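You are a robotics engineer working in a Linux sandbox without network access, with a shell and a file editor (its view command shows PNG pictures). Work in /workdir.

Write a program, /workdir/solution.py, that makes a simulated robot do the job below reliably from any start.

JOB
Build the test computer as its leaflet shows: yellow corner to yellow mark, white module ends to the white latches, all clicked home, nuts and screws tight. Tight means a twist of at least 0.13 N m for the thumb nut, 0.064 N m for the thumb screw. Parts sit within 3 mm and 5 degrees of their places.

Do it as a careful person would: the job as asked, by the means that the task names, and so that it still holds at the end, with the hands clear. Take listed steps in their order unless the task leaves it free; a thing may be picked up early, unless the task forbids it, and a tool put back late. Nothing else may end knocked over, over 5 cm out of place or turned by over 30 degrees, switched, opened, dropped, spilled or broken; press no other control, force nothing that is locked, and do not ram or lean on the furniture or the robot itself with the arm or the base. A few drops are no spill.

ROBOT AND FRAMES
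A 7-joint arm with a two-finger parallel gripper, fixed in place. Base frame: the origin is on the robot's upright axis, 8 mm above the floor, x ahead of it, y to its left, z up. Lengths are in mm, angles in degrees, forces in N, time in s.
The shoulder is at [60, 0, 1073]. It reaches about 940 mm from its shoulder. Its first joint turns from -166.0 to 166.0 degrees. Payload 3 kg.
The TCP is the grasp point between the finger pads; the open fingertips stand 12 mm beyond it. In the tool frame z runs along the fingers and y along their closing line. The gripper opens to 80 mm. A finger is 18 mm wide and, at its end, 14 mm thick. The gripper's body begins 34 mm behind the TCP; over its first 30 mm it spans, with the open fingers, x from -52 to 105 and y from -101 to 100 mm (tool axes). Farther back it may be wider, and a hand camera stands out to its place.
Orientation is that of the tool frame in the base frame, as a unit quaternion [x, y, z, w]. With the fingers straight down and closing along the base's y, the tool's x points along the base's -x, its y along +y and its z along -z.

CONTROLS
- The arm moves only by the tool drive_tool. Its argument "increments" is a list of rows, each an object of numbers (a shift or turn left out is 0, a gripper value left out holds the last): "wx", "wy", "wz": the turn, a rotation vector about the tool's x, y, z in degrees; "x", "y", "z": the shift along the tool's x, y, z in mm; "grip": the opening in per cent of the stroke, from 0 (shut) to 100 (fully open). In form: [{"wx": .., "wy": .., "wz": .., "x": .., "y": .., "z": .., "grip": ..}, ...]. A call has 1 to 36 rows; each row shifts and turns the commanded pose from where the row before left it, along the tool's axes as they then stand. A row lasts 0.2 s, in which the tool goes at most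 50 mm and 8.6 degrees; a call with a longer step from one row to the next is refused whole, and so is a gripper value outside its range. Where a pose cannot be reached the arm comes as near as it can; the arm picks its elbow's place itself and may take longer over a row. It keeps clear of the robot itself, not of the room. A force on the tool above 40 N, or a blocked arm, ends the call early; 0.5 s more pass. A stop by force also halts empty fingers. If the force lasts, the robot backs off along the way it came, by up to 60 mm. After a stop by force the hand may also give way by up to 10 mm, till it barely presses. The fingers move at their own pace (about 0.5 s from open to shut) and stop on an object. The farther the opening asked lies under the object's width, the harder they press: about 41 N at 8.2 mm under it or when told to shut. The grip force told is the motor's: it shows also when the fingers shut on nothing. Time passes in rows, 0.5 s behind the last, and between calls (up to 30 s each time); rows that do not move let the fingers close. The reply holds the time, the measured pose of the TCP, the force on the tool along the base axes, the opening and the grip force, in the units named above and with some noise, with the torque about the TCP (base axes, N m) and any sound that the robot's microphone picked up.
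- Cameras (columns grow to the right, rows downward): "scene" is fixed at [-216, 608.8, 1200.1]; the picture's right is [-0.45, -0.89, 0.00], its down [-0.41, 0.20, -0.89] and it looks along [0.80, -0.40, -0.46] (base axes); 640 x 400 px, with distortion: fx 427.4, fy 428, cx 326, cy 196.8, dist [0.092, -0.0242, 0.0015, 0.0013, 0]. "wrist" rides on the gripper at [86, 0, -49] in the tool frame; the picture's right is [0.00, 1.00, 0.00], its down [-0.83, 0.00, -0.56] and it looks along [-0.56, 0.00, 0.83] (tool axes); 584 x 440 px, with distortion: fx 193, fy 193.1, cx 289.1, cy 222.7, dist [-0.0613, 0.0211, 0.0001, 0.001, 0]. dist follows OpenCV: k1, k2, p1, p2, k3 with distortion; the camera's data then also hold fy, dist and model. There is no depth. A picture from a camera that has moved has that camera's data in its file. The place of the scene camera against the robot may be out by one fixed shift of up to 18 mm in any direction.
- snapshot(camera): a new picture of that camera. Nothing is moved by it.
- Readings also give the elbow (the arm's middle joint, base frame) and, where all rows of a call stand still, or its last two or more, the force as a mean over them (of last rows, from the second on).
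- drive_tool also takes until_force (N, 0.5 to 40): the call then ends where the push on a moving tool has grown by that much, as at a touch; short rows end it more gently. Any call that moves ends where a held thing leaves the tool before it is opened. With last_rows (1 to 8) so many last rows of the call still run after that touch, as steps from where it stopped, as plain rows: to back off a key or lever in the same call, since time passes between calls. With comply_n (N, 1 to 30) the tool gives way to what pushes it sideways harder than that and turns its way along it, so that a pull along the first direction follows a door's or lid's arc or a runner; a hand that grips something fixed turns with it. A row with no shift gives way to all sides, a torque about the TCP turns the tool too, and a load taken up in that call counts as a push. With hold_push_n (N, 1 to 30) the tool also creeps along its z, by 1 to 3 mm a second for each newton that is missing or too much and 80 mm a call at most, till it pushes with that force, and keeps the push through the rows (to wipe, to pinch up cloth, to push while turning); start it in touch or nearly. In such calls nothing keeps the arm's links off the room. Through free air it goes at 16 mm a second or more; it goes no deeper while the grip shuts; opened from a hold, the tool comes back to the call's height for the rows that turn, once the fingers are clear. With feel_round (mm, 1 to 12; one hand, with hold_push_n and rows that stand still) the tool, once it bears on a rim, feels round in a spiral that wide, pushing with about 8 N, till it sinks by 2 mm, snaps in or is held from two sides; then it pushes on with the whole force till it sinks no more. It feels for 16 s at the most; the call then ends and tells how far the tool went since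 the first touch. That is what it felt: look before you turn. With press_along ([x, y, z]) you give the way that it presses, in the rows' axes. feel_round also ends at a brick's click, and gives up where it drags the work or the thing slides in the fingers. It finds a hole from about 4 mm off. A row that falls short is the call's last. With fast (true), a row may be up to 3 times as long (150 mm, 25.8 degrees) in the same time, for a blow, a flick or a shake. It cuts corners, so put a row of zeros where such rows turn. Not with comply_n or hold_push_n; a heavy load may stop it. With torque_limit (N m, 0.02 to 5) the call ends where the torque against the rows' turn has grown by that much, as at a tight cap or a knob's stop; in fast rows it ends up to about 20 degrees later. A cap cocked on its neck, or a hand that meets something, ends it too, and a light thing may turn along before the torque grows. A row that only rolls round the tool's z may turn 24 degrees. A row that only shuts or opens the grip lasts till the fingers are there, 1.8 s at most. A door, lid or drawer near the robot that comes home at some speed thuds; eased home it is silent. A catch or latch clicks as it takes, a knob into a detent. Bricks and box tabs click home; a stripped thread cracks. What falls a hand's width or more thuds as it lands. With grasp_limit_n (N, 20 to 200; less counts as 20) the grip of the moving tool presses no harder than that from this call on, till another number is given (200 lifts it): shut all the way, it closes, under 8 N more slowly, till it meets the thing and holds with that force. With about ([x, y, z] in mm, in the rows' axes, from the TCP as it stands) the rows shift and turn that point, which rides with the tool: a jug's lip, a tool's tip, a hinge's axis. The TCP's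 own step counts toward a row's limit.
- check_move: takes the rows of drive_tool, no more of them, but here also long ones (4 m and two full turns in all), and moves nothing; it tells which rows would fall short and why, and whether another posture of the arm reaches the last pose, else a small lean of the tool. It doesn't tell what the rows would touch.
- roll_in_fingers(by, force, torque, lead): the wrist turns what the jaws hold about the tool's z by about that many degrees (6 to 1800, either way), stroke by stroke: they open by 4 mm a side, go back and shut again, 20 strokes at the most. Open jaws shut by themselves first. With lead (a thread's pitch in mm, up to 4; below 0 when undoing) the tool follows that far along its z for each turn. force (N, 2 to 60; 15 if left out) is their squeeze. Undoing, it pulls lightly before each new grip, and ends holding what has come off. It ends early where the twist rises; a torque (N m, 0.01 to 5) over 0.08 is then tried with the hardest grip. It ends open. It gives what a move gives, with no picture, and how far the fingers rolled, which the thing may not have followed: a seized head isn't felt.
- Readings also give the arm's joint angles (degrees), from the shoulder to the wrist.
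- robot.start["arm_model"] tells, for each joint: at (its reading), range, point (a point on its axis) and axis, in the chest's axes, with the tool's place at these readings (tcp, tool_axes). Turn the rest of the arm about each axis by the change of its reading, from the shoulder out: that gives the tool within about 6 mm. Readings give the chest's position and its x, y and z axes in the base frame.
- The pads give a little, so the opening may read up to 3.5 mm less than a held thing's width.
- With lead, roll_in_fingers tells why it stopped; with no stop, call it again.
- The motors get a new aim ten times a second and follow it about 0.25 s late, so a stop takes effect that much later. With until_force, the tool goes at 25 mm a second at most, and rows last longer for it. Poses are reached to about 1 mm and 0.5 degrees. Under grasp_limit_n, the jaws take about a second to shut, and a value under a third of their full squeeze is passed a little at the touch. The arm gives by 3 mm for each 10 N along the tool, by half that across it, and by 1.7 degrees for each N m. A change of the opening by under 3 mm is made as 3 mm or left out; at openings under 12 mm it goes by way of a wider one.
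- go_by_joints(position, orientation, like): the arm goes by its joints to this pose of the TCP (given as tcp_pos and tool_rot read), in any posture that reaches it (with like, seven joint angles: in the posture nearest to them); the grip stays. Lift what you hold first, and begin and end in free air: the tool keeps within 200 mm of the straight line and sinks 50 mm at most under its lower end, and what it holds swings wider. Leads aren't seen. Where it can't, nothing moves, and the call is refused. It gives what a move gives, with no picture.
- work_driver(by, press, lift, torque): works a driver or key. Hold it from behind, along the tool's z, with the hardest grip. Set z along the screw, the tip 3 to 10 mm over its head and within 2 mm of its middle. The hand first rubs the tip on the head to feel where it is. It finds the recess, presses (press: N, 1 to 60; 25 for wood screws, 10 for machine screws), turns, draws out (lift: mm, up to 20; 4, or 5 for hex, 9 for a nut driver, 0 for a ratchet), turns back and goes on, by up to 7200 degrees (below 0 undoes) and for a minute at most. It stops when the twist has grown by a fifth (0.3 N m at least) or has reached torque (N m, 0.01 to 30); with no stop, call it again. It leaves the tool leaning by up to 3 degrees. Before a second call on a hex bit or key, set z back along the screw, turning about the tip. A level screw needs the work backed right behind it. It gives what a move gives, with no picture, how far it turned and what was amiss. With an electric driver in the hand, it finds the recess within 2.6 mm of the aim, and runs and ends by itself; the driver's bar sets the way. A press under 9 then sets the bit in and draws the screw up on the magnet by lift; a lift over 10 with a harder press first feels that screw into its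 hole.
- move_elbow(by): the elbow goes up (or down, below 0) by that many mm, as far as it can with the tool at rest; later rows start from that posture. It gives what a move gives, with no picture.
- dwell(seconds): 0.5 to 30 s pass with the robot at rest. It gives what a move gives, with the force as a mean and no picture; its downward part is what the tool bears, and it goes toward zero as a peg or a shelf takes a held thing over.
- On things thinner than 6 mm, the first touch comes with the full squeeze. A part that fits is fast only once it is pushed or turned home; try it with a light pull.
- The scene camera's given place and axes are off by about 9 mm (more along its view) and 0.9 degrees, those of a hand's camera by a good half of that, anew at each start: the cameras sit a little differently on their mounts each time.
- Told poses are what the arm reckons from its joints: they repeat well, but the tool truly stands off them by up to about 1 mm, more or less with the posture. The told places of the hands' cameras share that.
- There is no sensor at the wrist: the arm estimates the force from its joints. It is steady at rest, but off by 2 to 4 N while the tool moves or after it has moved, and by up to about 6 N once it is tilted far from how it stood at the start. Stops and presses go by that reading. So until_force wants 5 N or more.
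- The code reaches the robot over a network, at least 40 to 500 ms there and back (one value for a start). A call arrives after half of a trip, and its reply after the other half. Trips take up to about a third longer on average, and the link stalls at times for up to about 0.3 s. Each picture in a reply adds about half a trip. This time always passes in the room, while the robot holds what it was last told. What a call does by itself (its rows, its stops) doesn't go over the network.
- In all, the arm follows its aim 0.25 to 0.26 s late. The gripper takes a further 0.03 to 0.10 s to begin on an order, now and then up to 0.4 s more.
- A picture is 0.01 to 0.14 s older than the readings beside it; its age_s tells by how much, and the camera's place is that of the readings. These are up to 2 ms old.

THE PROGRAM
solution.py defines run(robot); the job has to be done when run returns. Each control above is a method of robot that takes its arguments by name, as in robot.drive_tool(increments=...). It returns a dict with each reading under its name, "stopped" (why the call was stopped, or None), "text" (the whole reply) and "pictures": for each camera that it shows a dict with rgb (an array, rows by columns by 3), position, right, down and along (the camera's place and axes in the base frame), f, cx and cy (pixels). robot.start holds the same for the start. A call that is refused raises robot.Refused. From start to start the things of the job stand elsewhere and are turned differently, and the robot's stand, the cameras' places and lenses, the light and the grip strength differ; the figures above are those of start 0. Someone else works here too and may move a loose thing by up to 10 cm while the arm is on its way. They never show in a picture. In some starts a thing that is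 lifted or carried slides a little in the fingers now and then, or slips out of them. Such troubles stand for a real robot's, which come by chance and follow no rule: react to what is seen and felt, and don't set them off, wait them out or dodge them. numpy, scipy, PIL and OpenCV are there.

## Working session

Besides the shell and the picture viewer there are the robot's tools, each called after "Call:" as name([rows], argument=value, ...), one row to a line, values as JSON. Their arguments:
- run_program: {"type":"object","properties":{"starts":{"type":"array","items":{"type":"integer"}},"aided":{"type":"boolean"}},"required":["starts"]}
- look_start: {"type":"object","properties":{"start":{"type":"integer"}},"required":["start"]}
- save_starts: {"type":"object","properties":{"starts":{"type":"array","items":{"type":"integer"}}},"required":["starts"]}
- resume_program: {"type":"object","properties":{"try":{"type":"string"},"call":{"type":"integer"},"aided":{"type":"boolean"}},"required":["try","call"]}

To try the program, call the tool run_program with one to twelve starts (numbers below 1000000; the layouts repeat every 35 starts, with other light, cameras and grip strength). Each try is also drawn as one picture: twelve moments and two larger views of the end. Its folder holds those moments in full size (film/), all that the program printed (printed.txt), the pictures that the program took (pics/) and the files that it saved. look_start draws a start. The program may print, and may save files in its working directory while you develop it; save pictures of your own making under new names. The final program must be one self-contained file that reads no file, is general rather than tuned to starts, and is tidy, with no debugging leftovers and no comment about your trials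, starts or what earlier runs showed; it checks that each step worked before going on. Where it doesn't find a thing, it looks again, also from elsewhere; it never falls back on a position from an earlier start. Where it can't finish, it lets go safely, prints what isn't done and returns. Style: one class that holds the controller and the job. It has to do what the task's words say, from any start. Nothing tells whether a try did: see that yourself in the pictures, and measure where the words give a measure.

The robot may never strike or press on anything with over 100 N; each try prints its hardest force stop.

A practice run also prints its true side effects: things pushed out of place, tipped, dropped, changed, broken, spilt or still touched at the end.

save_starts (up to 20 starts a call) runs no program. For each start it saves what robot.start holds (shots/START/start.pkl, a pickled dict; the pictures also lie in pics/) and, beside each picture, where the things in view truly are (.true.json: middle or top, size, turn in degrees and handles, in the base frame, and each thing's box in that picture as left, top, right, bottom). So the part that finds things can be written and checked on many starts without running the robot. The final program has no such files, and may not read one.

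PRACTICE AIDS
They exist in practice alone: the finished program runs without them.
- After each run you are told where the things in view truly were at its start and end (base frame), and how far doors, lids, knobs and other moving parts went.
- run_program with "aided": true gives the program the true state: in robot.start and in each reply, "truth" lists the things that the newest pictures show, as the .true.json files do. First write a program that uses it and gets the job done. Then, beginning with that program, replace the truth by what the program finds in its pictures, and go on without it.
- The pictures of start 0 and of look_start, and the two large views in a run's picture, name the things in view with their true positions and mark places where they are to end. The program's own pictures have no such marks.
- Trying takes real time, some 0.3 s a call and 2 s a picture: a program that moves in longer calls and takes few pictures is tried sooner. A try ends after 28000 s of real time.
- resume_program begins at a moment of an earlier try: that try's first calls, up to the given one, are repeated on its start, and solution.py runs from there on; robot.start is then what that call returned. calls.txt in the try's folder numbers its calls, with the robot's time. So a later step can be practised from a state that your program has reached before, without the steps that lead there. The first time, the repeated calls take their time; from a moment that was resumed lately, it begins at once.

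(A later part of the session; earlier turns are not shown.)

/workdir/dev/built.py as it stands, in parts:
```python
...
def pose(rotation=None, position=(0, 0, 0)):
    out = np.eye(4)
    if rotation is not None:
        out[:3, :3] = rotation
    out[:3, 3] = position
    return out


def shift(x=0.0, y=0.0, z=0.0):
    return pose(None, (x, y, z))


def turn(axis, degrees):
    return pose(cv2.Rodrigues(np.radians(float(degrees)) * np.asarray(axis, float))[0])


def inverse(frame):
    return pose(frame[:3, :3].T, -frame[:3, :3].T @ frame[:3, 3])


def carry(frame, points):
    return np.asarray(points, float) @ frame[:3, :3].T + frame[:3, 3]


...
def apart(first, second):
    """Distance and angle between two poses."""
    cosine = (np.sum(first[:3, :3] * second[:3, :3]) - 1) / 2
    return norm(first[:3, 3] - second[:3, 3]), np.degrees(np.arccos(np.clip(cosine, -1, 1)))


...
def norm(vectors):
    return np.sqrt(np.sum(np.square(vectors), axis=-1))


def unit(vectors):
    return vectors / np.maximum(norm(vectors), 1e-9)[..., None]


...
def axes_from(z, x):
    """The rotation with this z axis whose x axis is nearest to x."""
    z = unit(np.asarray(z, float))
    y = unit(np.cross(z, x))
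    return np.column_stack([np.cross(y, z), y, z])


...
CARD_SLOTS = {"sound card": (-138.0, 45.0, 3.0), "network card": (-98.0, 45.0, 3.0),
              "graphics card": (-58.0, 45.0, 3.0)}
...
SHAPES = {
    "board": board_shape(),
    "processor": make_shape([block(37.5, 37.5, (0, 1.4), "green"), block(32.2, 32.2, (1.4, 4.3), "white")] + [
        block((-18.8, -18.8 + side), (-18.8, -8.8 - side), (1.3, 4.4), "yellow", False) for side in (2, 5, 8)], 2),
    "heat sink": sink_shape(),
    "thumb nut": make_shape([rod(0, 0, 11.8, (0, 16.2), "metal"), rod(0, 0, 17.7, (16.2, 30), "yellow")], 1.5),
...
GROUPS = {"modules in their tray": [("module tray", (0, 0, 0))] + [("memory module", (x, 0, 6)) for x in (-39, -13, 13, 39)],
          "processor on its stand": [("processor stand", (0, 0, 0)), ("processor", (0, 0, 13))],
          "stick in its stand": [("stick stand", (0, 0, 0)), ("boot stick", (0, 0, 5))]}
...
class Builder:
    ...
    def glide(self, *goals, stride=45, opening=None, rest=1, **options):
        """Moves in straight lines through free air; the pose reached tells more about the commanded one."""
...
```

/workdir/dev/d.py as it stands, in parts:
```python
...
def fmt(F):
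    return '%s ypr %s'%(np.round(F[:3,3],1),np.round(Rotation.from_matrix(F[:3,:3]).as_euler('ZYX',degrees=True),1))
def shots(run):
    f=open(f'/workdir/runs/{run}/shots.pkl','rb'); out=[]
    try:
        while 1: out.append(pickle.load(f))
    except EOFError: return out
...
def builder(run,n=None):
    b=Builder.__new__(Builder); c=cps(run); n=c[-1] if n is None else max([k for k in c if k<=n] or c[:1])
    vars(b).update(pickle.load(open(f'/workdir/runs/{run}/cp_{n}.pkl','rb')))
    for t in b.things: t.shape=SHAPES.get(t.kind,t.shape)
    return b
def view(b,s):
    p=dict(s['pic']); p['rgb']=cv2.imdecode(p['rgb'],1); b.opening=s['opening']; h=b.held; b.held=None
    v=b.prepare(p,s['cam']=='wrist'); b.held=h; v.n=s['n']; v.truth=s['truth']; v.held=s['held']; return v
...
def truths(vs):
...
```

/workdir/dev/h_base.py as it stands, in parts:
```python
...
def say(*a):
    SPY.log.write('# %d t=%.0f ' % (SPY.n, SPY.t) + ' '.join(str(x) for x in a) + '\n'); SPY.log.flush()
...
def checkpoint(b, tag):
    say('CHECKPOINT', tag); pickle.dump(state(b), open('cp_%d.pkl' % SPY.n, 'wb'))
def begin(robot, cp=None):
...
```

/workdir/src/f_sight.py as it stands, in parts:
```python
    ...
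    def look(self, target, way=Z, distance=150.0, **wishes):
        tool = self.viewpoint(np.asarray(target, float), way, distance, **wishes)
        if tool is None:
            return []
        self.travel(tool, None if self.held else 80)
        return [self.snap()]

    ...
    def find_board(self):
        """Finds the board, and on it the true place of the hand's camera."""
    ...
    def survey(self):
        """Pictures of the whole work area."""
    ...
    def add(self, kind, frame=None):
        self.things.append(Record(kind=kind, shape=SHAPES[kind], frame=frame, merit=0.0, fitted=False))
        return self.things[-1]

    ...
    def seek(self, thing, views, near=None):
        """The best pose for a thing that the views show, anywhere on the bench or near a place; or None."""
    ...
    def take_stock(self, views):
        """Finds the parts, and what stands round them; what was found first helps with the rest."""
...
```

```bash
cd /workdir && cat src/d_finding.py src/e_arm.py
```

```text
# ---------------------------------------------------------------- finding things

def joined(members):
    """One shape from kinds and their offsets."""
    return make_shape([Record(**{**vars(solid), "low": solid.low + offset, "high": solid.high + offset})
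                       for kind, offset in members for solid in SHAPES[kind].solids], 3)


GROUPS = {"modules in their tray": [("module tray", (0, 0, 0))] + [("memory module", (x, 0, 6)) for x in (-39, -13, 13, 39)],
          "processor on its stand": [("processor stand", (0, 0, 0)), ("processor", (0, 0, 13))],
          "stick in its stand": [("stick stand", (0, 0, 0)), ("boot stick", (0, 0, 5))]}
SHAPES.update({name: joined(members) for name, members in GROUPS.items()})


def resting(kind, *tilts):
    """The poses in which a thing with these tilts touches a level at zero, under its middle."""
    frames = [tilt @ shift(*-SHAPES[kind].middle) for tilt in tilts or [np.eye(4)]]
    return [shift(z=-carry(frame, outline(SHAPES[kind]))[:, 2].min()) @ frame for frame in frames]


def traits(kind, paint, radius, usual, *tilts):
    """How a thing is found: as a spot of a paint and radius, in a resting pose, with about the usual merit."""
    return kind, Record(paint=paint, radius=radius, usual=usual, rests=resting(kind, *tilts))


UPRIGHT, ON_HEAD, FLAT = np.eye(4), turn(X, 180), (turn(Y, 90), turn(Y, -90))
CARD_TILTS = (UPRIGHT, *FLAT, turn(Y, 55), turn(Y, -55))
TRAITS = dict([
    traits("label feeder", "black", 35, 0.2), traits("modules in their tray", "blue", 35, 0.1),
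    traits("stick in its stand", "orange", 6, 0.18), traits("cooler fan", "copper", 14, 0.3),
    traits("screw stand", "pink", 14, 0.45), traits("card rack", "pink", 35, 0.25),
    traits("graphics card", "red", 20, 0.2, *CARD_TILTS), traits("sound card", "yellow", 20, 0.25, *CARD_TILTS),
    traits("network card", "green", 18, 0.2, *CARD_TILTS), traits("processor on its stand", "any", 16, 0.08),
    traits("heat sink", "metal", 22, 0.18), traits("thumb nut", "yellow", 6, 0.18, FLAT[0], UPRIGHT, ON_HEAD),
    traits("thumb screw", "metal", 6, 0.2, FLAT[0]), traits("processor", "any", 16, 0.1),
    traits("memory module", "blue", 16, 0.15, UPRIGHT, *FLAT),
    traits("boot stick", "orange", 7, 0.18, turn(X, 90), turn(Y, 90), ON_HEAD)])
STOCK = ["label feeder", "modules in their tray", "stick in its stand", "cooler fan", "screw stand", "graphics card",
         "card rack", "sound card", "network card", "processor on its stand", "heat sink"] + 2 * ["thumb nut"] + 3 * ["thumb screw"]
NESTED = [{"card rack", kind} for kind in CARD_SLOTS] + [
    {"module tray", "memory module"}, {"stick stand", "boot stick"}, {"screw stand", "thumb screw"}]
LEVEL = (1e-3, 1e-3)


def sharpness(view, points):
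    """How well a view shows these places on the bench: best from near and from straight above."""
    toward = view.eye[:3, 3] - points
    return (toward[..., 2] / norm(toward)) ** 3 * (200 / norm(toward)) ** 2


def best_views(views, kind, place, screens):
    count = 5 if kind in CARD_SLOTS else 3
    ring = place + np.array([Z / 2, X, -X, Y, -Y]) * (TRAITS[kind].radius + 6)
    worth = [sharpness(view, place) * np.mean(in_sight(view, ring, screens)) ** 2 for view in views]
    return [views[k] for k in np.argsort(worth)[::-1][:count] if worth[k] > 0.08 * max(worth)]


def spots(views, kind, grid, screens):
    """Places of a level grid (3 mm wide) where the views show a thing's paint and none of the screens."""
    trait = TRAITS[kind]
    points = grid.reshape(-1, 3) + Z * carry(trait.rests[0], SHAPES[kind].middle)[2] * 1.3
    pixels = [project(view, points) for view in views]
    weights = np.array([sharpness(view, points) * sample(view.clear, at) for view, at in zip(views, pixels)])
    weights = np.where(weights > 0.03, weights, 0) ** (0.3 if kind in CARD_SLOTS else 1)
    values = np.array([sample(showing(view, trait.paint), at) for view, at in zip(views, pixels)])
    hot = np.sum(weights * values, 0) > 0.1 * np.sum(weights, 0)
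    for view, weight in zip(views, weights):
        index = np.flatnonzero(hot & (weight > 0))
        weight[index] *= in_sight(view, points[index], [(shape, frame, 3.0) for shape, frame, _ in screens], slack=0)
    votes = (hot * np.sum(weights * values, 0) / (np.sum(weights, 0) + 0.08)).reshape(grid.shape[:2])
    votes, around = (cv2.GaussianBlur(votes, (0, 0), trait.radius / share) for share in (4.5, 1.5))
    votes -= around * (trait.paint in ("metal", "any"))
    peaks = np.flatnonzero((votes == ndimage.maximum_filter(votes, 2 * (trait.radius // 3) + 5)) & (votes > 0.08))
    return points[peaks[np.argsort(-votes.ravel()[peaks])]]


def surroundings(views, shape, frame, paint, screens):
    """The share of a band round a shape's outline that shows a paint; on other things it counts half."""
    values = []
    for view in views:
        middle = carry(frame, shape.middle)
        facing = pose(axes_from(middle - view.eye[:3, 3], view.eye[:3, 0]), middle)
        points = carry(frame, outline(shape))
        ways = carry(facing, [(np.cos(angle), np.sin(angle), 0) for angle in np.arange(24) * np.pi / 12]) - middle
        corners = points[np.argmax(points @ ways.T, axis=0)] + 9 * ways
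        band = np.vstack([corners + share * (np.roll(corners, 1, axis=0) - corners) for share in (0, 0.25, 0.5, 0.75)])
        band = band[in_sight(view, band, (), slack=-30)]
        bare = in_sight(view, band, [(other, place, 3.0) for other, place, _ in screens], slack=-30)
        values.append(sample(showing(view, paint), project(view, band)) * np.where(bare, 1, 0.5))
    return np.sum(np.concatenate(values)) / (sum(map(len, values)) + 10)


def telling_views(views, shape, frame, screens):
    """The views that show most of a shape, the best first."""
    worth = []
    for view in views:
        toward = view.eye[:3, 3] - carry(frame, shape.middle)
        worth.append(exposed(view, shape, frame[None], screens)[1].sum() * toward[2] / norm(toward) ** 3)
    return [views[k] for k in np.argsort(worth)[::-1] if worth[k] > 0.12 * max(max(worth), 1e-9)]


def judge(views, kind, frame, doubt, screens, reaches=(5, 3, 2, 1.5)):
    """Fits a thing from a guessed pose; a merit of about 1 tells that its edges and paints then agree."""
    shape, trait = SHAPES[kind], TRAITS[kind]
    views = telling_views(views, shape, frame, screens)[:7]
    if not views:
        return Record(frame=frame, merit=0.0)
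    frame, score = fit_shape(views[:4], shape, frame, doubt, reaches=reaches, screens=screens)
    share = agreement(views, shape, frame[None], screens)[1][0]
    spill = surroundings(views[:3], shape, frame, trait.paint, screens)
    return Record(frame=frame, merit=score * ((0.5 + share / 2) * (1 - spill)) ** 2 / trait.usual)


def leeway(kind):
    """How far a resting thing may be from a guessed pose."""
    size = SHAPES[kind].size.max()
    if kind in CARD_SLOTS or kind == "memory module":
        return spread((8, 8, 3), (6, 6, 8))
    return spread((size / 14, size / 14, 0.4), (*LEVEL, 8))


def twins(kind, frame):
    """Poses in which a thing looks much the same."""
    flips, middle = [], SHAPES[kind].middle
    if kind in CARD_SLOTS:
        flips, middle = [turn(axis, 180) for axis in (X, Y, Z)], (SHAPES[kind].low[0] + SHAPES[kind].high[0]) / 2
    elif "processor" in kind:
        flips = [turn(Z, angle) for angle in (90, 180, 270)]
    elif "module" in kind:
        flips = [turn(Z, 180)]
    return [frame @ shift(*middle) @ flip @ shift(*-middle) for flip in flips]


def identify(views, kind, place, level, screens):
    """The best pose for a thing that rests near a place on the bench."""
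    size, doubt = SHAPES[kind].size.max(), leeway(kind)
    span = TRAITS[kind].radius // 17
    offsets = list(itertools.product(np.arange(-span, span + 1) * 21, repeat=2))
    found, chosen = [], best_views(views, kind, place, screens)
    for rest in TRAITS[kind].rests:
        turned = [turn(Z, yaw) @ rest for yaw in range(0, 360, 15)]
        guesses = [shift(place[0] + x, place[1] + y, level + 5 * (doubt[2] > 1)) @ each
                   for each in turned for x, y in offsets]
        found += search_shape(chosen, SHAPES[kind], guesses, doubt, keep=7 if size < 30 else 3)
    found = [judge(views, kind, each.frame, doubt, screens) for each in sorted(found, key=lambda each: -each.share)[:7 if size < 30 else 5]]
    best = max(found, key=lambda each: each.merit)
    if best.merit > 0.15:
        found += [judge(views, kind, frame, doubt, screens, (8, 5, 3, 2, 1.5))
                  for frame in [best.frame] + twins(kind, best.frame)]
    return max(found, key=lambda each: each.merit)
class Builder:
    """The controller of the arm and its camera, and the job that they do."""

    def __init__(self, robot):
        self.robot = robot
        model = robot.start["arm_model"]
        self.shoulder = np.add(robot.start["chest position"], model["point"][0])
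        self.limits = np.array(model["range"])
        self.note(robot.start)
        self.lose_aim()
        self.mount = inverse(self.tool) @ make_view(robot.start["pictures"]["wrist"]).told
        self.mount_error = np.eye(4)
        self.gains = None
        self.masks = {}
        self.board = None
        self.bench = None
        self.things = []
        self.held = None

    # ------------------------------------------------------------ moving

    def note(self, reply):
        self.reading = reply
        self.tool = pose(Rotation.from_quat(reply["tool_rot"]).as_matrix(), reply["tcp_pos"])
        self.opening = reply["opening"]
        return reply

    def lose_aim(self):
        self.aim, self.aim_doubt = self.tool, np.diag(spread(1.0, 0.5) ** 2)

    def rows_for(self, poses, opening=None):
        """The rows that lead through the poses, and the commanded pose at their end."""
        aim, rows = self.aim, []
        for goal in poses:
            step = step_of(inverse(aim) @ goal)
            step = np.round(np.r_[step[:3], np.degrees(step[3:])], 1)
            aim = aim @ nudge(np.r_[step[:3], np.radians(step[3:])])
            rows.append(dict(zip(("x", "y", "z", "wx", "wy", "wz"), step.tolist())))
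            if opening is not None:
                rows[-1]["grip"] = float(np.clip(opening / 0.8, 0, 100))
        return rows, aim

    def drive(self, poses, opening=None, **options):
        """Sends one row for each pose and keeps track of the commanded pose; tells whether all were run."""
        for first in range(0, len(poses), 36):
            rows, aim = self.rows_for(poses[first:first + 36], opening)
            carried = adjoint(inverse(aim) @ self.aim)
            self.aim, self.aim_doubt = aim, carried @ self.aim_doubt @ carried.T
            self.note(self.robot.drive_tool(increments=rows, **options))
            if self.reading["stopped"] or "hold_push_n" in options or "comply_n" in options:
                self.lose_aim()
            if self.reading["stopped"]:
                return False
        return True

    def glide(self, *goals, stride=45, opening=None, rest=1, **options):
        """Moves in straight lines through free air; the pose reached tells more about the commanded one."""
        if not self.drive(subdivide([self.aim, *goals], stride) + [goals[-1]] * rest, opening, **options):
            return False
        distance, angle = apart(self.aim, self.tool)
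        if distance > 12 or angle > 2:
            self.lose_aim()
            return False
        doubt = self.aim_doubt + np.diag(spread(0.05, 0.01) ** 2)
        gain = doubt @ np.linalg.inv(doubt + np.diag(spread(0.32, 0.2) ** 2))
        self.aim = self.aim @ nudge(gain @ step_of(inverse(self.aim) @ self.tool))
        self.aim_doubt = doubt - gain @ doubt
        if apart(self.aim, self.tool)[0] > 1.2:
            self.lose_aim()
        return True

    def settle(self, goal, **options):
        """Moves to a pose nearby, as exactly as the arm can."""
        for _ in range(3):
            if not self.glide(goal, **options):
                raise RuntimeError("the way was blocked")
            distance, angle = apart(goal, self.tool)
            if distance < 0.8 and angle < 0.5:
                return

    def posture(self, tool):
        """A comfortable posture for a tool pose, or None."""
        found = postures(tool, self.shoulder, self.limits)
        strain = (np.abs(found.swivel) + 6 * np.maximum(12 - found.slack, 0)
                  + 1.5 * np.maximum(np.abs(found.joints[:, 4]) - 75, 0))
        if len(strain) == 0 or strain.min() > 60:
            return None
        best = np.argmin(strain)
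        return Record(joints=found.joints[best], wrist=found.wrist[best], elbow=found.elbow[best], strain=strain[best])

    def room(self, shape, frame, limit, ignore=()):
        """How far a shape is from the things on the bench, up to a limit."""
        for thing in self.things:
            if thing.frame is not None and thing is not self.held and not any(thing is each for each in ignore):
                limit = gap(shape, frame, thing.shape, thing.frame, limit)
        return limit

    def lowest(self, tool, opening):
        return carry(tool, outline(hand_shape(opening)))[:, 2].min()

    def clearance(self, tool, opening, limit=20.0, ignore=()):
        """How far the hand is from the bench and what is on it, up to a limit."""
        return self.room(hand_shape(opening), tool, min(limit, self.lowest(tool, opening) - self.bench), ignore)

    def reachable(self, tool):
        found = self.posture(tool)
        return found is not None and all(
            joint[2] > self.bench + 90 and self.room(SHAPES["joint"], shift(*joint), 1.0) > 0
            for joint in (found.wrist, found.elbow, (found.wrist + found.elbow) / 2))

    def routes(self, goal, joints):
        """Ways to a pose that lead up, round the shoulder and down, the lowest first."""
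        ends = [to_polar(self.shoulder, self.aim, self.reading["joint angles"]),
                to_polar(self.shoulder, goal, joints)]
        shares = np.linspace(0, 1, 41)[:, None]
        for lift, inward in ((0, 0), (40, 0), (40, 70), (90, 130), (150, 60), (40, -90)):
            values = ends[0] + shares * (ends[1] - ends[0])
            values[:, 1] -= inward * np.minimum(1, 3 * np.sin(np.pi * shares[:, 0]))
            path = []
            for tool in (from_polar(self.shoulder, each) for each in values):
                low = self.lowest(tool, self.opening)
                if self.held:
                    low = min(low, carry(tool @ self.held.grip, outline(self.held.shape))[:, 2].min())
                path.append(shift(z=max(0, self.bench + CRUISE + lift - low)) @ tool)
            path = subdivide([self.aim, *path, goal], 7, 1.3)
            kept = [self.aim]
            for tool, following in zip(path, path[1:]):
                if max(np.divide(apart(kept[-1], following), (44, 7.7))) > 1:
                    kept.append(tool)
            yield kept[1:] + [goal]

    def free(self, tool, limit):
        room = self.clearance(tool, self.opening, limit)
        return self.room(self.held.shape, tool @ self.held.grip, room) if self.held else room

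    def in_reach(self, path):
        rows = self.rows_for(path[::-(len(path) // 36 + 1)][::-1])[0]
        return "would fall short" not in self.robot.check_move(increments=rows)

    def travel(self, goal, opening=None):
        """Goes to a pose anywhere over the bench."""
        found = self.posture(goal)
        if found is None:
            raise RuntimeError("a pose is out of reach")
        needed = min(self.free(self.aim, 18), self.free(goal, 18)) - 3
        distance, angle = apart(self.aim, goal)
        direct = [subdivide([self.aim, goal], 25)] if distance < 110 and angle < 40 else []
        for path in itertools.chain(direct, self.routes(goal, found.joints)):
            if all(self.free(tool, 18) > needed and self.reachable(tool) for tool in path[:-1]) and self.in_reach(path):
                if not self.glide(*path, opening=opening, rest=2):
                    raise RuntimeError("the way was blocked")
                break
        else:
            self.go_by_joints(goal, found.joints, opening)
        if apart(goal, self.tool)[0] > 1.5:
            self.glide(goal)

    def go_by_joints(self, goal, joints, opening):
        """The high way round, which also brings the arm into a fresh posture."""
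        start, end = (shift(z=max(0, self.bench + 330 - tool[2, 3])) @ tool for tool in (self.aim, goal))
        self.glide(start)
        self.note(self.robot.go_by_joints(position=end[:3, 3].tolist(), like=joints.tolist(),
                                          orientation=Rotation.from_matrix(end[:3, :3]).as_quat().tolist()))
        self.lose_aim()
        if self.reading["stopped"] or not self.glide(goal, opening=opening, rest=2):
            raise RuntimeError("the way was blocked")
```

```bash
cd /workdir && cat src/f_sight.py src/z_run.py dev/build.py dev/h_base.py dev/h_survey.py dev/d.py dev/t3.py dev/u.py
```

```text
    # ------------------------------------------------------------ seeing

    def prepare(self, picture, on_hand=True):
        """A picture as a view, with the camera's true place and the parts that the hand hides."""
        view = make_view(picture)
        balance(view, self.gains if on_hand and self.gains is not None else 0.55 / np.median(view.rgb))
        view.screens, view.clear = [], np.ones(view.rgb.shape[:2], np.float32)
        if on_hand:
            view.eye, view.tool = view.told @ self.mount_error, view.told @ inverse(self.mount)
            view.screens = [(hand_shape(self.opening), view.tool, 1.0)]
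            view.clear = uncovered(view)
        return view

    def snap(self, camera="wrist"):
        return self.prepare(self.robot.snapshot(camera=camera)["pictures"][camera], camera == "wrist")

    def viewpoint(self, target, way, distance, leans=(0, -20, -38, 20), rolls=range(-195, 110, 15), ideal=22):
        """The nearest tool pose whose camera sees the target from the given side, well clear of the fingers."""
        bearing = heading(target - self.shoulder)
        now = to_polar(self.shoulder, self.aim, self.reading["joint angles"])[5]
        homeward = unit(self.shoulder + 250 * Z - target)
        options = []
        for lean, roll, (share, farther) in itertools.product(
                leans, rolls, ((0, 1), (0, 1.3), (0.3, 1.2), (0.5, 1.6), (0.7, 2.2))):
            toward = unit((1 - share) * unit(np.asarray(way, float)) + share * homeward)
            tool = from_polar(self.shoulder, (bearing, 0, 0, 0, lean, roll))
            tool[:3, 3] = target + toward * distance * farther - tool[:3, :3] @ self.mount[:3, 3]
            right, down, along = -toward @ (tool @ self.mount)[:3, :3]
            above, aside = np.degrees(np.arctan2([-down, abs(right)], along))
            if -5 < above < 37 and aside < 35:
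                cost = abs(roll - now) + 2 * abs(above - ideal) + 1.5 * aside + 500 * share + 300 * farther
                options.append((cost, len(options), tool))
        for _, _, tool in sorted(options):
            if self.reachable(shift(*-12 * homeward) @ tool) and self.reachable(tool) and self.free(tool, 20) > 15:
                return tool
        return None

    def look(self, target, way=Z, distance=150.0, **wishes):
        tool = self.viewpoint(np.asarray(target, float), way, distance, **wishes)
        if tool is None:
            return []
        self.travel(tool, None if self.held else 80)
        return [self.snap()]

    def spot_board(self, views):
        """The likeliest pose of the board, which faces the robot, in these views."""
        guesses = []
        for view in views:
            for pixel in blobs(cv2.blur(likeness(view, "teal"), (13, 13)) > 0.2, 300)[:3]:
                for drop in range(190, 440, 25):
                    place = on_level(view, pixel, self.shoulder[2] - drop)
                    if norm(place[:2] - self.shoulder[:2]) < 800:
                        guesses += [shift(*place) @ turn(Z, heading(place) - yaw) for yaw in range(15, 166, 10)]
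        found = search_shape(views, SHAPES["board"], guesses, spread(15, (0, 0, 6)), rounds=14) if guesses else []
        return found[0] if found and found[0].share > 0.1 else None

    def set_board(self, frame):
        self.board, self.bench = frame, frame[2, 3] + BENCH
        self.things[:2] = [Record(kind=kind, shape=SHAPES[kind], frame=frame @ place)
                           for kind, place in (("board", np.eye(4)), ("backdrop", BACKDROP))]

    def white_balance(self, views):
        """Takes the bench round the board for grey."""
        ring = [(x, y, BENCH) for x in range(-200, 201, 10) for y in range(-200, 220, 10) if y < -145 or y > 190]
        colours = []
        for view in views:
            points = carry(self.board, ring)
            points = points[in_sight(view, points, [(SHAPES["board"], self.board, 3.0)])]
            colours.append(sample(view.rgb.astype(np.float32), project(view, points)))
        self.gains = 0.55 / np.median(np.vstack(colours), axis=0)
        for view in views:
            balance(view, self.gains)

    def find_board(self):
        """Finds the board, and on it the true place of the hand's camera."""
        height = self.tool[2, 3]
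        views = [self.prepare(self.robot.start["pictures"][name], name == "wrist") for name in ("scene", "wrist")]
        for bearing in (None, 30, -20, 75, -65):
            if bearing is not None:
                self.travel(from_polar(self.shoulder, (bearing, 430, height, 0, 0, 0)))
                views = [self.snap()]
            found = self.spot_board(views)
            self.bench, self.things = height - 300, []
            if found is None:
                continue
            place = found.frame[:3, 3] - self.shoulder
            views = views[-1:]
            for inward, roll in ((110, 0), (0, -35)):
                self.travel(from_polar(self.shoulder, (heading(place), norm(place[:2]) - inward,
                                                       min(height, found.frame[2, 3] + 240), 0, 0, roll)))
                views.append(self.snap())
            self.set_board(found.frame)
            self.white_balance(views)
            found = self.spot_board(views)
            if found is not None and found.share > 0.35 and self.calibrate(views[1:], found.frame):
                return
        raise RuntimeError("the board was not found")

    def calibrate(self, views, frame):
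        """Looks at the board from all round; tells whether the pictures agree."""
        shape = SHAPES["board"]
        self.set_board(fit_shape(views[-1:], shape, frame, spread(20, (0.01, 0.01, 5)), reaches=(10, 7, 5, 3, 2))[0])
        score = 0.0
        for roll, way in ((-80, (0.1, -0.1, 1)), (-110, (-0.5, -0.3, 1)), (-180, (0, -0.25, 1)), (-170, (0, 0.35, 1)),
                          (0, (0, -0.55, 1)), (10, (0, 0.1, 1)), (85, (0.1, -0.3, 1))):
            views += self.look(self.board[:3, 3], self.board[:3, :3] @ way, 215, rolls=(roll,), ideal=12)
            frame, self.mount_error, score = fit_mount(views, shape, self.board, self.mount_error, (12, 8, 5, 3))
            self.set_board(frame)
        self.white_balance(views)
        frame, self.mount_error, score = fit_mount(views, shape, self.board, self.mount_error, (3, 2, 1.5))
        self.set_board(frame)
        self.overview = views
        print("calibration", len(views), score, np.round(step_of(self.mount_error), 3), frame[:3, 3], heading(frame[:, 0]))  # DEVX
        return score > 0.15

    def survey(self):
        """Pictures of the whole work area."""
        views = []
        for x, y in ((-100, -160), (-250, -120), (-400, -110), (-420, 60), (-330, 200), (-205, 60), (-120, 190),
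                     (110, 190), (290, 170), (430, 120), (410, -70), (230, -110)):
            views += self.look(carry(self.board, (x, y, BENCH)), Z, 230, ideal=5, rolls=range(-30, 31, 15)) or self.look(
                carry(self.board, (x, y, BENCH)), Z, 230)
        return views

    def add(self, kind, frame=None):
        self.things.append(Record(kind=kind, shape=SHAPES[kind], frame=frame, merit=0.0, fitted=False))
        return self.things[-1]

    def screens(self, *but):
        return [(thing.shape, thing.frame, 1.0) for thing in self.things
                if thing.frame is not None and thing is not self.held and not any(thing is each for each in but)]

    def seek(self, thing, views, near=None):
        """The best pose for a thing that the views show, anywhere on the bench or near a place; or None."""
        xs, ys = np.arange(-550, 525, 3.0), np.arange(-205, 320, 3.0)
        if near is not None:
            x, y, _ = carry(inverse(self.board), near)
            xs, ys = xs[np.abs(xs - x) < 170], ys[np.abs(ys - y) < 170]
        grid = carry(self.board, np.stack(np.meshgrid(xs, ys, BENCH), axis=-1)[:, :, 0])
        kind, screens, found = thing.kind, self.screens(thing), []
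        mates = [other for other in self.things if other is thing or {kind, other.kind} in NESTED]

        def consider(candidate):
            if self.room(thing.shape, candidate.frame, 1.0, mates) > -3:
                found.append(candidate)

        for frame in self.hunches(thing):
            consider(judge(views, kind, frame, leeway(kind) / 2, screens, (8, 5, 3, 2, 1.5)))
        for count, place in enumerate(spots(views, kind, grid, screens)[:14]):
            if any(each.merit > 1.2 - 0.05 * count for each in found):
                break
            consider(identify(views, kind, place, self.bench, screens))
        return max(found, key=lambda each: each.merit, default=None)

    def hunches(self, thing):
        """Poses worth a try: where a thing was last seen, and cards and their rack together."""
        frames = [] if thing.frame is None else [thing.frame]
        for other in self.things:
            if other.frame is not None and other.kind == "card rack" and thing.kind in RACK_SLOTS:
                frames += [other.frame @ turn(Z, yaw) @ shift(*RACK_SLOTS[thing.kind]) for yaw in (0, 180)]
            if other.frame is not None and other.kind in RACK_SLOTS and thing.kind == "card rack" and other.frame[2, 2] > 0.9:
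                level = shift(*other.frame[:2, 3], self.bench) @ turn(Z, heading(other.frame[:, 1]) - 90)
                frames.append(level @ shift(x=-RACK_SLOTS[other.kind][0]))
        return frames

    def take_stock(self, views):
        """Finds the parts, and what stands round them; what was found first helps with the rest."""
        shape, doubt = SHAPES["leaflet"], spread((40, 40, 0.5), (*LEVEL, 6))
        nearest = sorted(views, key=lambda view: -sharpness(view, (self.board @ BACKDROP)[:3, 3]))[:5]
        fits = [fit_shape(nearest, shape, self.board @ shift(x, y + 250) @ turn(Z, yaw) @ shift(y=-250) @ BACKDROP, doubt,
                          reaches=(14, 8, 4, 2), screens=self.screens()[:1])
                for x in (-40, 0, 40) for y in (-45, -15, 15) for yaw in (-5, 5)]
        self.things[1:] = []
        self.add("flanks", self.board @ BACKDROP)
        self.add("leaflet", max(fits, key=lambda fit: fit[1])[0])
        wanted = [self.add(kind) for kind in STOCK]
        for least in (0.45, 0.3, 0.3):
            for thing in wanted:
                if thing.merit < 1.0:
                    found = self.seek(thing, views)
                    thing.frame, thing.merit = (found.frame, found.merit) if found and found.merit > least else (None, 0)
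            if least < 0.4 and all(thing.merit > 0.6 for thing in wanted):
                break
def run(robot):
    Builder(robot).build()
#!/usr/bin/env python3
"""build.py [harness]  -> solution.py (final text, plus dev/<harness>.py appended if given); dev/built.py always the final text"""
import sys,glob,re
parts=[''.join(l for l in open(f) if not l.rstrip().endswith('# DEV')).strip('\n') for f in sorted(glob.glob('/workdir/src/[a-z]_*.py'))]
text=''
for p in parts:
    text+=('' if not text else '\n\n' if p.startswith('    ') else '\n\n\n')+p
text+='\n'
open('/workdir/dev/built.py','w').write(text)
if len(sys.argv)>1:
    if sys.argv[1]!='final':
        for h in sys.argv[1:]:
            text+='\n\n'+(h if '=' in h else open('/workdir/dev/%s.py'%h).read())+'\n'
    open('/workdir/solution.py','w').write(text)
compile(text,'solution.py','exec')
print(len(text.splitlines()),'lines')
import pickle, time, traceback, os
np.set_printoptions(suppress=True, precision=2, linewidth=200)
def fmt(F):
    return '%s ypr %s' % (np.round(F[:3, 3], 1), np.round(Rotation.from_matrix(F[:3, :3]).as_euler('ZYX', degrees=True), 1))
class Spy:
    """wraps the robot: counts calls, logs them, stores pictures"""
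    def __init__(s, robot, n0=0):
        s._r = robot; s.start = robot.start; s.Refused = robot.Refused; s.n = n0; s.log = open('log.txt', 'w'); s.owner = None; s.t0 = time.time(); s.t = 0
        s.truth = robot.start.get('truth')
    def __getattr__(s, name):
        f = getattr(s._r, name)
        def call(**kw):
            s.n += 1
            try: r = f(**kw)
            except s.Refused as e:
                s.log.write('%d %s REFUSED %s\n' % (s.n, name, e)); s.log.flush(); raise
            s.t = r.get('t', s.t)
            k = {a: (b if a != 'increments' else '%d rows grip %s' % (len(b), b[-1].get('grip'))) for a, b in kw.items()}
            skip = ('text', 'pictures', 'truth', 'elbow', 'chest position', 'chest axes', 'tool_rot', 'taken', "joints allow a turn about the tool's z of")
            s.log.write('%d [%.0f] %s %s -> %s\n' % (s.n, time.time() - s.t0, name, k, {a: b for a, b in r.items() if a not in skip and b is not None})); s.log.flush()
            if name == 'snapshot':
                s.truth = r.get('truth'); o = s.owner
                pic = dict(r['pictures'][kw['camera']]); pic['rgb'] = cv2.imencode('.png', pic['rgb'])[1]
                pickle.dump(dict(n=s.n, cam=kw['camera'], pic=pic, truth=s.truth, opening=o.opening, held=o.held and (o.held.kind, o.held.grip)), open('shots.pkl', 'ab'))
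            return r
        return call
def say(*a):
    SPY.log.write('# %d t=%.0f ' % (SPY.n, SPY.t) + ' '.join(str(x) for x in a) + '\n'); SPY.log.flush()
def state(b):
    d = {k: v for k, v in vars(b).items() if k not in ('robot', 'overview', 'masks', 'reading') and not callable(v)}
    d['reading'] = {k: v for k, v in b.reading.items() if k != 'pictures'}
    return d
def checkpoint(b, tag):
    say('CHECKPOINT', tag); pickle.dump(state(b), open('cp_%d.pkl' % SPY.n, 'wb'))
def begin(robot, cp=None):
    global SPY
    SPY = Spy(robot, int(cp.split('_')[-1]) if cp else 0)
    if cp:
        b = Builder.__new__(Builder); vars(b).update(pickle.load(open('/workdir/runs/%s.pkl' % cp, 'rb'))); b.robot = SPY; b.overview = []
        if 'tcp_pos' in robot.start: b.note(robot.start)
    else:
        b = Builder(SPY)
    SPY.owner = b
    return b
def run(robot):
    b = begin(robot)
    b.find_board(); checkpoint(b, 'board')
    b.survey(); checkpoint(b, 'survey')
import sys,glob,time; sys.path[:0]=['/workdir/dev']
from u import sheet,zoom,pickle
from built import *
np.set_printoptions(suppress=True,precision=2,linewidth=190)
def fmt(F):
    return '%s ypr %s'%(np.round(F[:3,3],1),np.round(Rotation.from_matrix(F[:3,:3]).as_euler('ZYX',degrees=True),1))
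def shots(run):
    f=open(f'/workdir/runs/{run}/shots.pkl','rb'); out=[]
    try:
        while 1: out.append(pickle.load(f))
    except EOFError: return out
def cps(run): return sorted(int(x.split('_')[-1][:-4]) for x in glob.glob(f'/workdir/runs/{run}/cp_*.pkl'))
def builder(run,n=None):
    b=Builder.__new__(Builder); c=cps(run); n=c[-1] if n is None else max([k for k in c if k<=n] or c[:1])
    vars(b).update(pickle.load(open(f'/workdir/runs/{run}/cp_{n}.pkl','rb')))
    for t in b.things: t.shape=SHAPES.get(t.kind,t.shape)
    return b
def view(b,s):
    p=dict(s['pic']); p['rgb']=cv2.imdecode(p['rgb'],1); b.opening=s['opening']; h=b.held; b.held=None
    v=b.prepare(p,s['cam']=='wrist'); b.held=h; v.n=s['n']; v.truth=s['truth']; v.held=s['held']; return v
def ortho(v,F,xr,yr,res,img=None):
    xs=np.arange(xr[0],xr[1],res); ys=np.arange(yr[1],yr[0],-res)
    P=carry(F,np.stack(list(np.meshgrid(xs,ys))+[np.zeros((len(ys),len(xs)))],-1)); px=project(v,P).astype(np.float32)
    w=cv2.remap(cv2.erode(v.clear,np.ones((7,7)),borderValue=0),px,None,1)*unit(v.eye[:3,3]-P)[...,2]
    return cv2.remap(np.clip(v.image*255,0,255).astype(np.uint8) if img is None else img,px,None,cv2.INTER_LINEAR),w
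def mosaic(vs,F,xr=(-620,700),yr=(-290,400),res=1.5):
    o=[ortho(v,F,xr,yr,res) for v in vs]; k=np.argmax([w for _,w in o],0)
    return np.take_along_axis(np.array([i for i,_ in o]),k[None,...,None],0)[0].copy()
def draw(v,shape,F,size=300,pad=14,screens=(),marks=True):
    px=project(v,carry(F,outline(shape))); lo=np.maximum(px.min(0)-pad,-20); hi=np.minimum(px.max(0)+pad,(604,460))
    if (hi<=lo).any(): return np.zeros((10,10,3),np.uint8)
    c=(lo+hi)/2; w=max(hi-lo); lo=c-w/2; scale=size/w
    im=zoom(np.clip(v.image*255,0,255).astype(np.uint8),*c,w,w,scale); e=visible_edges(v,shape,F,screens)
    for p,n,cr in zip(e.pixels,e.normal,e.crease):
        q=(p-lo)*scale; t=np.array([n[1],-n[0]])*1.0
        if marks: cv2.line(im,tuple(np.int32((q-t)*16)),tuple(np.int32((q+t)*16)),(0,255,255) if cr else (255,0,255),1,cv2.LINE_AA,4)
    return im
SURVEYS=['010_start0','009_start1','009_start2']+['010_start%d'%k for k in range(3,14)]
def truths(vs):
    T={}
    for v in vs:
        for t in v.truth or []: T[t['name'],tuple(np.round(np.array(t['centre'])/6))]=t
    out=[]
    for t in T.values():
        if not any(o['name']==t['name'] and norm(np.subtract(o['centre'],t['centre']))<9 for o in out): out.append(t)
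    return out
from d import *
from multiprocessing import Pool
TN={'modules in their tray':'memory holder','stick in its stand':'boot stick','processor on its stand':'processor'}
def job(r):
    b=builder(r,0); vs=[view(b,s) for s in shots(r)[:16]]; T=truths(vs); t0=time.time()
    b.take_stock(vs); out='%s %.0fs'%(r,time.time()-t0); ims=[]
    for t in b.things[2:]:
        k=''.join(w[:3] for w in t.kind.split()[:2])
        if t.frame is None: out+=' %s:NONE'%k; ims.append(np.zeros((9,9,3),np.uint8)); continue
        c=carry(t.frame,t.shape.middle)
        e=min([norm((c-x['centre'])[:2]) for x in T if x['name']==TN.get(t.kind,t.kind)] or [0])
        out+=' %s:%.1f'%(k,t.merit)+('(E%.0f)'%e if e>3.5 else '')
        v=telling_views(vs,t.shape,t.frame,b.screens(t))[0] if t.kind in TRAITS else vs[11]
        ims.append(draw(v,t.shape,t.frame,105,8,b.screens(t)))
    print(out,flush=True); return ims
R=[SURVEYS[int(a)] if a.isdigit() else a for a in sys.argv[1:]] or SURVEYS
res=Pool(2).map(job,R,1); n=max(map(len,res))
sheet([i for r in res for i in r+[r[0]*0]*(n-len(r))],n)
import pickle, cv2, numpy as np
np.set_printoptions(suppress=True,precision=3,linewidth=170)
def sheet(ims, cols, path='/workdir/v/a.png', labels=None):
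    h=max(i.shape[0] for i in ims); w=max(i.shape[1] for i in ims)
    rows=(len(ims)+cols-1)//cols
    out=np.zeros((rows*h,cols*w,3),np.uint8)
    for k,i in enumerate(ims):
        if i.ndim==2: i=np.dstack([i]*3)
        y,x=k//cols*h,k%cols*w
        out[y:y+i.shape[0],x:x+i.shape[1]]=i
        if labels: cv2.putText(out,str(labels[k]),(x+3,y+13),0,0.45,(255,255,0),1,cv2.LINE_AA)
    cv2.imwrite(path,out[:,:,::-1])
def zoom(im,cx,cy,w,h,s):
    M=np.array([[s,0,-(cx-w/2)*s],[0,s,-(cy-h/2)*s]],float)
    return cv2.warpAffine(im,M,(int(w*s),int(h*s)),flags=cv2.INTER_CUBIC)
def grid_ortho(v,F,xr,yr,res,step=10,gain=1.0,lines=True):
    from a_geom import project,carry
    xs=np.arange(xr[0],xr[1],res); ys=np.arange(yr[1],yr[0],-res)
    P=np.stack(list(np.meshgrid(xs,ys))+[np.zeros((len(ys),len(xs)))],-1)
    o=cv2.remap(v.rgb,project(v,carry(F,P)).astype(np.float32),None,cv2.INTER_CUBIC)
    o=(255*(o/255.)**(1/gain)).astype(np.uint8); g=o.copy()
    for x in np.arange(np.ceil(xr[0]/step)*step,xr[1],step):
        c=int(round((x-xr[0])/res)); cv2.line(g,(c,0),(c,o.shape[0] if lines else 8),(255,255,0),1)
    for y in np.arange(np.ceil(yr[0]/step)*step,yr[1],step):
        c=int(round((yr[1]-y)/res)); cv2.line(g,(0,c),(o.shape[1] if lines else 8,c),(255,255,0),1)
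    o=cv2.addWeighted(o,0.72,g,0.28,0)
    for x in np.arange(np.ceil(xr[0]/step)*step,xr[1],step):
        cv2.putText(o,'%d'%x,(int((x-xr[0])/res)-8,o.shape[0]-4),0,0.33,(255,255,0),1,cv2.LINE_AA)
    for y in np.arange(np.ceil(yr[0]/step)*step,yr[1],step):
        cv2.putText(o,'%d'%y,(1,int((yr[1]-y)/res)+3),0,0.33,(255,255,0),1,cv2.LINE_AA)
    return o
```

View /workdir/start0/pics/000_scene.png

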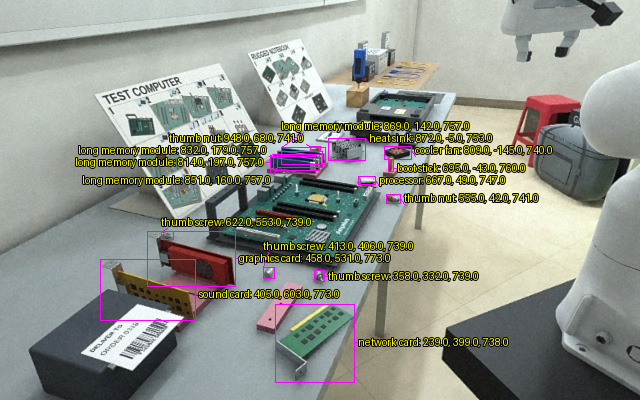

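```bash
cd /workdir && export OMP_NUM_THREADS=1 OPENBLAS_NUM_THREADS=1 && python3 - <<'E'
import sys; sys.path[:0]=['dev']
from d import *
S=shots('010_start0'); b=builder('010_start0'); vs=[view(b,s) for s in S]
for t in truths(vs): print({k:v for k,v in t.items() if k not in('box',)})
print(fmt(b.board))
E
tail -5 runs/010_start0/log.txt | cut -c1-600; ls runs/010_start0; cat runs/010_start0/printed.txt | head
```

```text
{'name': 'processor', 'centre': [667.0, 49.0, 747.0], 'size': [38.0, 38.0, 4.0], 'yaw': -21.0, 'tilt': 0, 'foot_top_z': [745.0, 750.0]}
{'name': 'heat sink', 'centre': [872.0, -5.0, 753.0], 'size': [80.0, 124.0, 41.0], 'yaw': -171.0, 'tilt': 0, 'foot_top_z': [732.0, 773.0]}
{'name': 'thumb nut', 'centre': [555.0, 42.0, 741.0], 'size': [18.0, 18.0, 30.0], 'yaw': -160.0, 'tilt': 90, 'foot_top_z': [732.0, 750.0]}
{'name': 'thumb nut', 'centre': [948.0, 68.0, 741.0], 'size': [18.0, 18.0, 30.0], 'yaw': 80.0, 'tilt': 90, 'foot_top_z': [732.0, 750.0]}
{'name': 'cooler fan', 'centre': [809.0, -145.0, 740.0], 'size': [60.0, 50.0, 16.0], 'yaw': 96.0, 'tilt': 0, 'foot_top_z': [732.0, 748.0]}
{'name': 'long memory module', 'centre': [814.0, 197.0, 757.0], 'size': [6.0, 133.0, 38.0], 'yaw': -45.0, 'tilt': 0, 'foot_top_z': [738.0, 776.0]}
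{'name': 'long memory module', 'centre': [832.0, 179.0, 757.0], 'size': [6.0, 133.0, 38.0], 'yaw': -45.0, 'tilt': 0, 'foot_top_z': [738.0, 776.0]}
{'name': 'long memory module', 'centre': [851.0, 160.0, 757.0], 'size': [6.0, 133.0, 38.0], 'yaw': -45.0, 'tilt': 0, 'foot_top_z': [738.0, 776.0]}
{'name': 'long memory module', 'centre': [869.0, 142.0, 757.0], 'size': [6.0, 133.0, 38.0], 'yaw': -45.0, 'tilt': 0, 'foot_top_z': [738.0, 776.0]}
{'name': 'graphics card', 'centre': [458.0, 531.0, 773.0], 'size': [22.0, 168.0, 69.0], 'yaw': -50.0, 'tilt': 0, 'foot_top_z': [738.0, 807.0]}
{'name': 'network card', 'centre': [239.0, 399.0, 738.0], 'size': [18.0, 147.0, 69.0], 'yaw': -67.0, 'tilt': 90, 'foot_top_z': [724.0, 752.0]}
{'name': 'sound card', 'centre': [405.0, 603.0, 773.0], 'size': [18.0, 157.0, 69.0], 'yaw': -50.0, 'tilt': 3, 'foot_top_z': [738.0, 808.0]}
{'name': 'thumb screw', 'centre': [413.0, 406.0, 739.0], 'size': [14.0, 14.0, 25.0], 'yaw': -49.0, 'tilt': 90, 'foot_top_z': [732.0, 746.0]}
{'name': 'thumb screw', 'centre': [622.0, 553.0, 739.0], 'size': [14.0, 14.0, 25.0], 'yaw': -136.0, 'tilt': 90, 'foot_top_z': [732.0, 746.0]}
{'name': 'thumb screw', 'centre': [358.0, 332.0, 739.0], 'size': [14.0, 14.0, 25.0], 'yaw': 177.0, 'tilt': 90, 'foot_top_z': [732.0, 746.0]}
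{'name': 'boot stick', 'centre': [695.0, -43.0, 760.0], 'size': [18.0, 9.0, 45.0], 'yaw': -49.0, 'tilt': 0, 'foot_top_z': [737.0, 782.0]}
[575.6 262.9 753.8] ypr [-46.9  -0.    0. ]
45 [41] snapshot {'camera': 'wrist'} -> {}
46 [41] check_move {'increments': '5 rows grip None'} -> {'every row is in reach': ''}
47 [42] drive_tool {'increments': '7 rows grip 100.0'} -> {'t': 53.7, 'tcp_pos': [685.0, -93.4, 912.6], 'force': [1.1, 0.6, -0.2], 'mean force': [-0.05, 0.04, -0.5], 'ft_torque': [-0.04, 0.06, 0.03], 'opening': 80.0, 'grip_force': 0.0, 'joint angles': [-0.4, 25.3, -8.6, 108.6, 4.9, 46.4, 94.0]}
48 [43] snapshot {'camera': 'wrist'} -> {}
# 48 t=54 CHECKPOINT survey
calls.txt
cp_24.pkl
cp_48.pkl
film
film.png
log.txt
pics
printed.txt
shots.pkl
solution.py
calibration 8 0.4038377801666462 [-3.6  -1.39  3.54  0.01 -0.   -0.  ] [575.59 262.94 753.84] -46.90269260902206
```

```bash
cd /workdir && cat > src/d_grips.py <<'E'
# ---------------------------------------------------------------- grips

TIP, FINGER_WIDTH, HOVER = 12.0, 18.0, 38.0


def pinches(use, point, closing, along, width, beyond, leans=(0,), spare=14.0, cost=0.0):
    """Grips on a point of a thing, from both sides, whose fingertips end a little beyond that point.

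    Each lean turns the tool about the closing line. use tells what the grip is good for.
    """
    grips = []
    for lean, roll in itertools.product(leans, (0, 180)):
        slope, side = np.tan(np.radians(abs(lean))), np.copysign(1, lean)
        chord = min(beyond * (slope + 1 / (slope + 1e-9)), FINGER_WIDTH * np.hypot(1, slope))
        tool = (pose(axes_from(along, np.cross(closing, along)), point)
                @ shift(side * (beyond * slope - chord / 2), 0, beyond) @ turn(Y, lean)
                @ shift(side * FINGER_WIDTH / 2, 0, -TIP) @ turn(Z, roll))
        grips.append(Record(use=use, tool=tool, width=width, opening=min(width + spare, 80.0), cost=cost))
    return grips


FIT, RIGHT, MOVE = range(3)
AROUND = [turn(Z, yaw)[:3, 0] for yaw in range(0, 180, 30)]
LEANS = (0, -15, 15, -30, 30, -45, 45)


def card_grips(kind):
    top = SHAPES[kind].high[0, 2]
    if kind == "graphics card":
        grips = pinches(FIT, (-5.95, 0, 48), X, -Z, 13.5, 8)
    else:
        grips = pinches(FIT, (0, 0, top - 9), X, -Z, 1.6, 9)
    for side in (-1, 1):
        grips += pinches(RIGHT, (side * 6, 78.3, 54), Y, -side * X, 1.4, 4.2, -side * np.array([45, 38, 30, 22]), 10)
    return grips


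def knob_grips(head, middle, length):
    """Grips on a thumb nut or screw: from above, aslant for setting it upright, and any that serve to move it."""
    grips = [grip for closing in AROUND for grip in pinches(FIT, (0, 0, middle), closing, -Z, head, length - middle - 1.5)]
    grips += pinches(RIGHT, (0, 0, middle), Y, X, head, head / 2 - 1.2, (45, 40, 20))
    grips += pinches(MOVE, (0, 0, middle), Y, X, head, head / 2 - 1.2, LEANS)
    return grips + pinches(MOVE, (0, 0, length / 2), Z, X, length, head / 2 - 1.2, LEANS, cost=20)


GRIPS = {
    "processor": [grip for closing in (X, Y) for grip in pinches(FIT, (0, 0, 0.7), closing, -Z, 37.5, 2.6, spare=9)],
    "heat sink": pinches(FIT, (0, 0, 27), Y, -Z, 56, 8, spare=10) + pinches(MOVE, (0, 0, 27), Y, -Z, 56, 8, LEANS),
    "cooler fan": pinches(FIT, (0, 0, 9), Y, -Z, 50, 5) + pinches(FIT, (0, 0, 9), X, -Z, 60, 5),
    "memory module": pinches(FIT, (0, 0, 32), X, -Z, 6, 4, spare=5),
    "boot stick": pinches(FIT, (0, 0, 36), Y, -Z, 8.6, 8, spare=8) + pinches(FIT, (0, 0, 36), X, -Z, 17.5, 8, cost=20),
    "thumb nut": knob_grips(17.7, 23, 30),
    "thumb screw": knob_grips(13.5, 19.2, 25),
    **{kind: card_grips(kind) for kind in CARD_SLOTS},
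}
E
python3 - <<'E'
import re
p='/workdir/src/f_sight.py'; s=open(p).read()
s=re.sub(r'.*# DEVX\n','',s)
s+='''
    def unpack(self):
        """Tells apart the things that were found together with their stands."""
        for group in [thing for thing in self.things if thing.kind in GROUPS]:
            self.things = [thing for thing in self.things if thing is not group]
            for kind, offset in GROUPS[group.kind]:
                self.add(kind, None if group.frame is None else group.frame @ shift(*offset))

    def close_views(self, place, size):
        """Pictures of a place from above and from two sides."""
        inward = unit(np.r_[(self.shoulder - place)[:2], 0])
        sideward = np.cross(Z, inward)
        views = []
        for way in (Z + 0.1 * inward, Z + 0.6 * sideward + 0.3 * inward, Z - 0.6 * sideward + 0.3 * inward):
            views += self.look(place, way, 95 + 0.4 * size)
        return views

    def examine(self, thing):
        """Takes close pictures of a thing and fits its pose; seeks it further if it is not where it was."""
        for _ in range(4):
            found = None
            if thing.frame is not None:
                place = carry(thing.frame, thing.shape.middle)
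                thing.views = self.close_views(place, thing.shape.size.max())
                found = self.seek(thing, thing.views, place)
                if found and found.merit > 0.55 and norm(carry(found.frame, thing.shape.middle) - place) < 25:
                    thing.frame, thing.merit = found.frame, found.merit
                    return
            if not found or found.merit < 0.55:
                found = self.seek(thing, self.survey())
            thing.frame = found.frame if found else None
        raise RuntimeError(f"the {thing.kind} was not found")
'''
open(p,'w').write(s)
E
cat > dev/h_stock.py <<'E'
def run(robot):
    b = begin(robot)
    b.find_board(); checkpoint(b, 'board')
    vs = b.survey(); t0=time.time(); b.take_stock(b.overview + vs); say('stock', time.time()-t0, [(t.kind, round(t.merit,2)) for t in b.things[3:]])
    checkpoint(b, 'survey')
    for t in b.things[4:]:
        try:
            old = t.frame; n0 = SPY.n; b.examine(t); say('EX', t.kind, n0, round(t.merit,2), fmt(inverse(b.board) @ t.frame), None if old is None else np.round(apart(old, t.frame),1))
        except RuntimeError as e: say('EX', t.kind, 'FAILED', e)
        t.views = []
    b.unpack(); b.glide(b.aim)
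    checkpoint(b, 'stock')
E
python3 dev/build.py h_base h_stock
```

```text
1413 lines
```

Call:
run_program(starts=[8,11,15,22,2,9], aided=true)

```text
start 8: the simulator could not run this start; take another

start 11: the simulator could not run this start; take another

start 15: the simulator could not run this start; take another

start 22: the simulator could not run this start; take another

start 2: the simulator could not run this start; take another

start 9: the simulator could not run this start; take another
```

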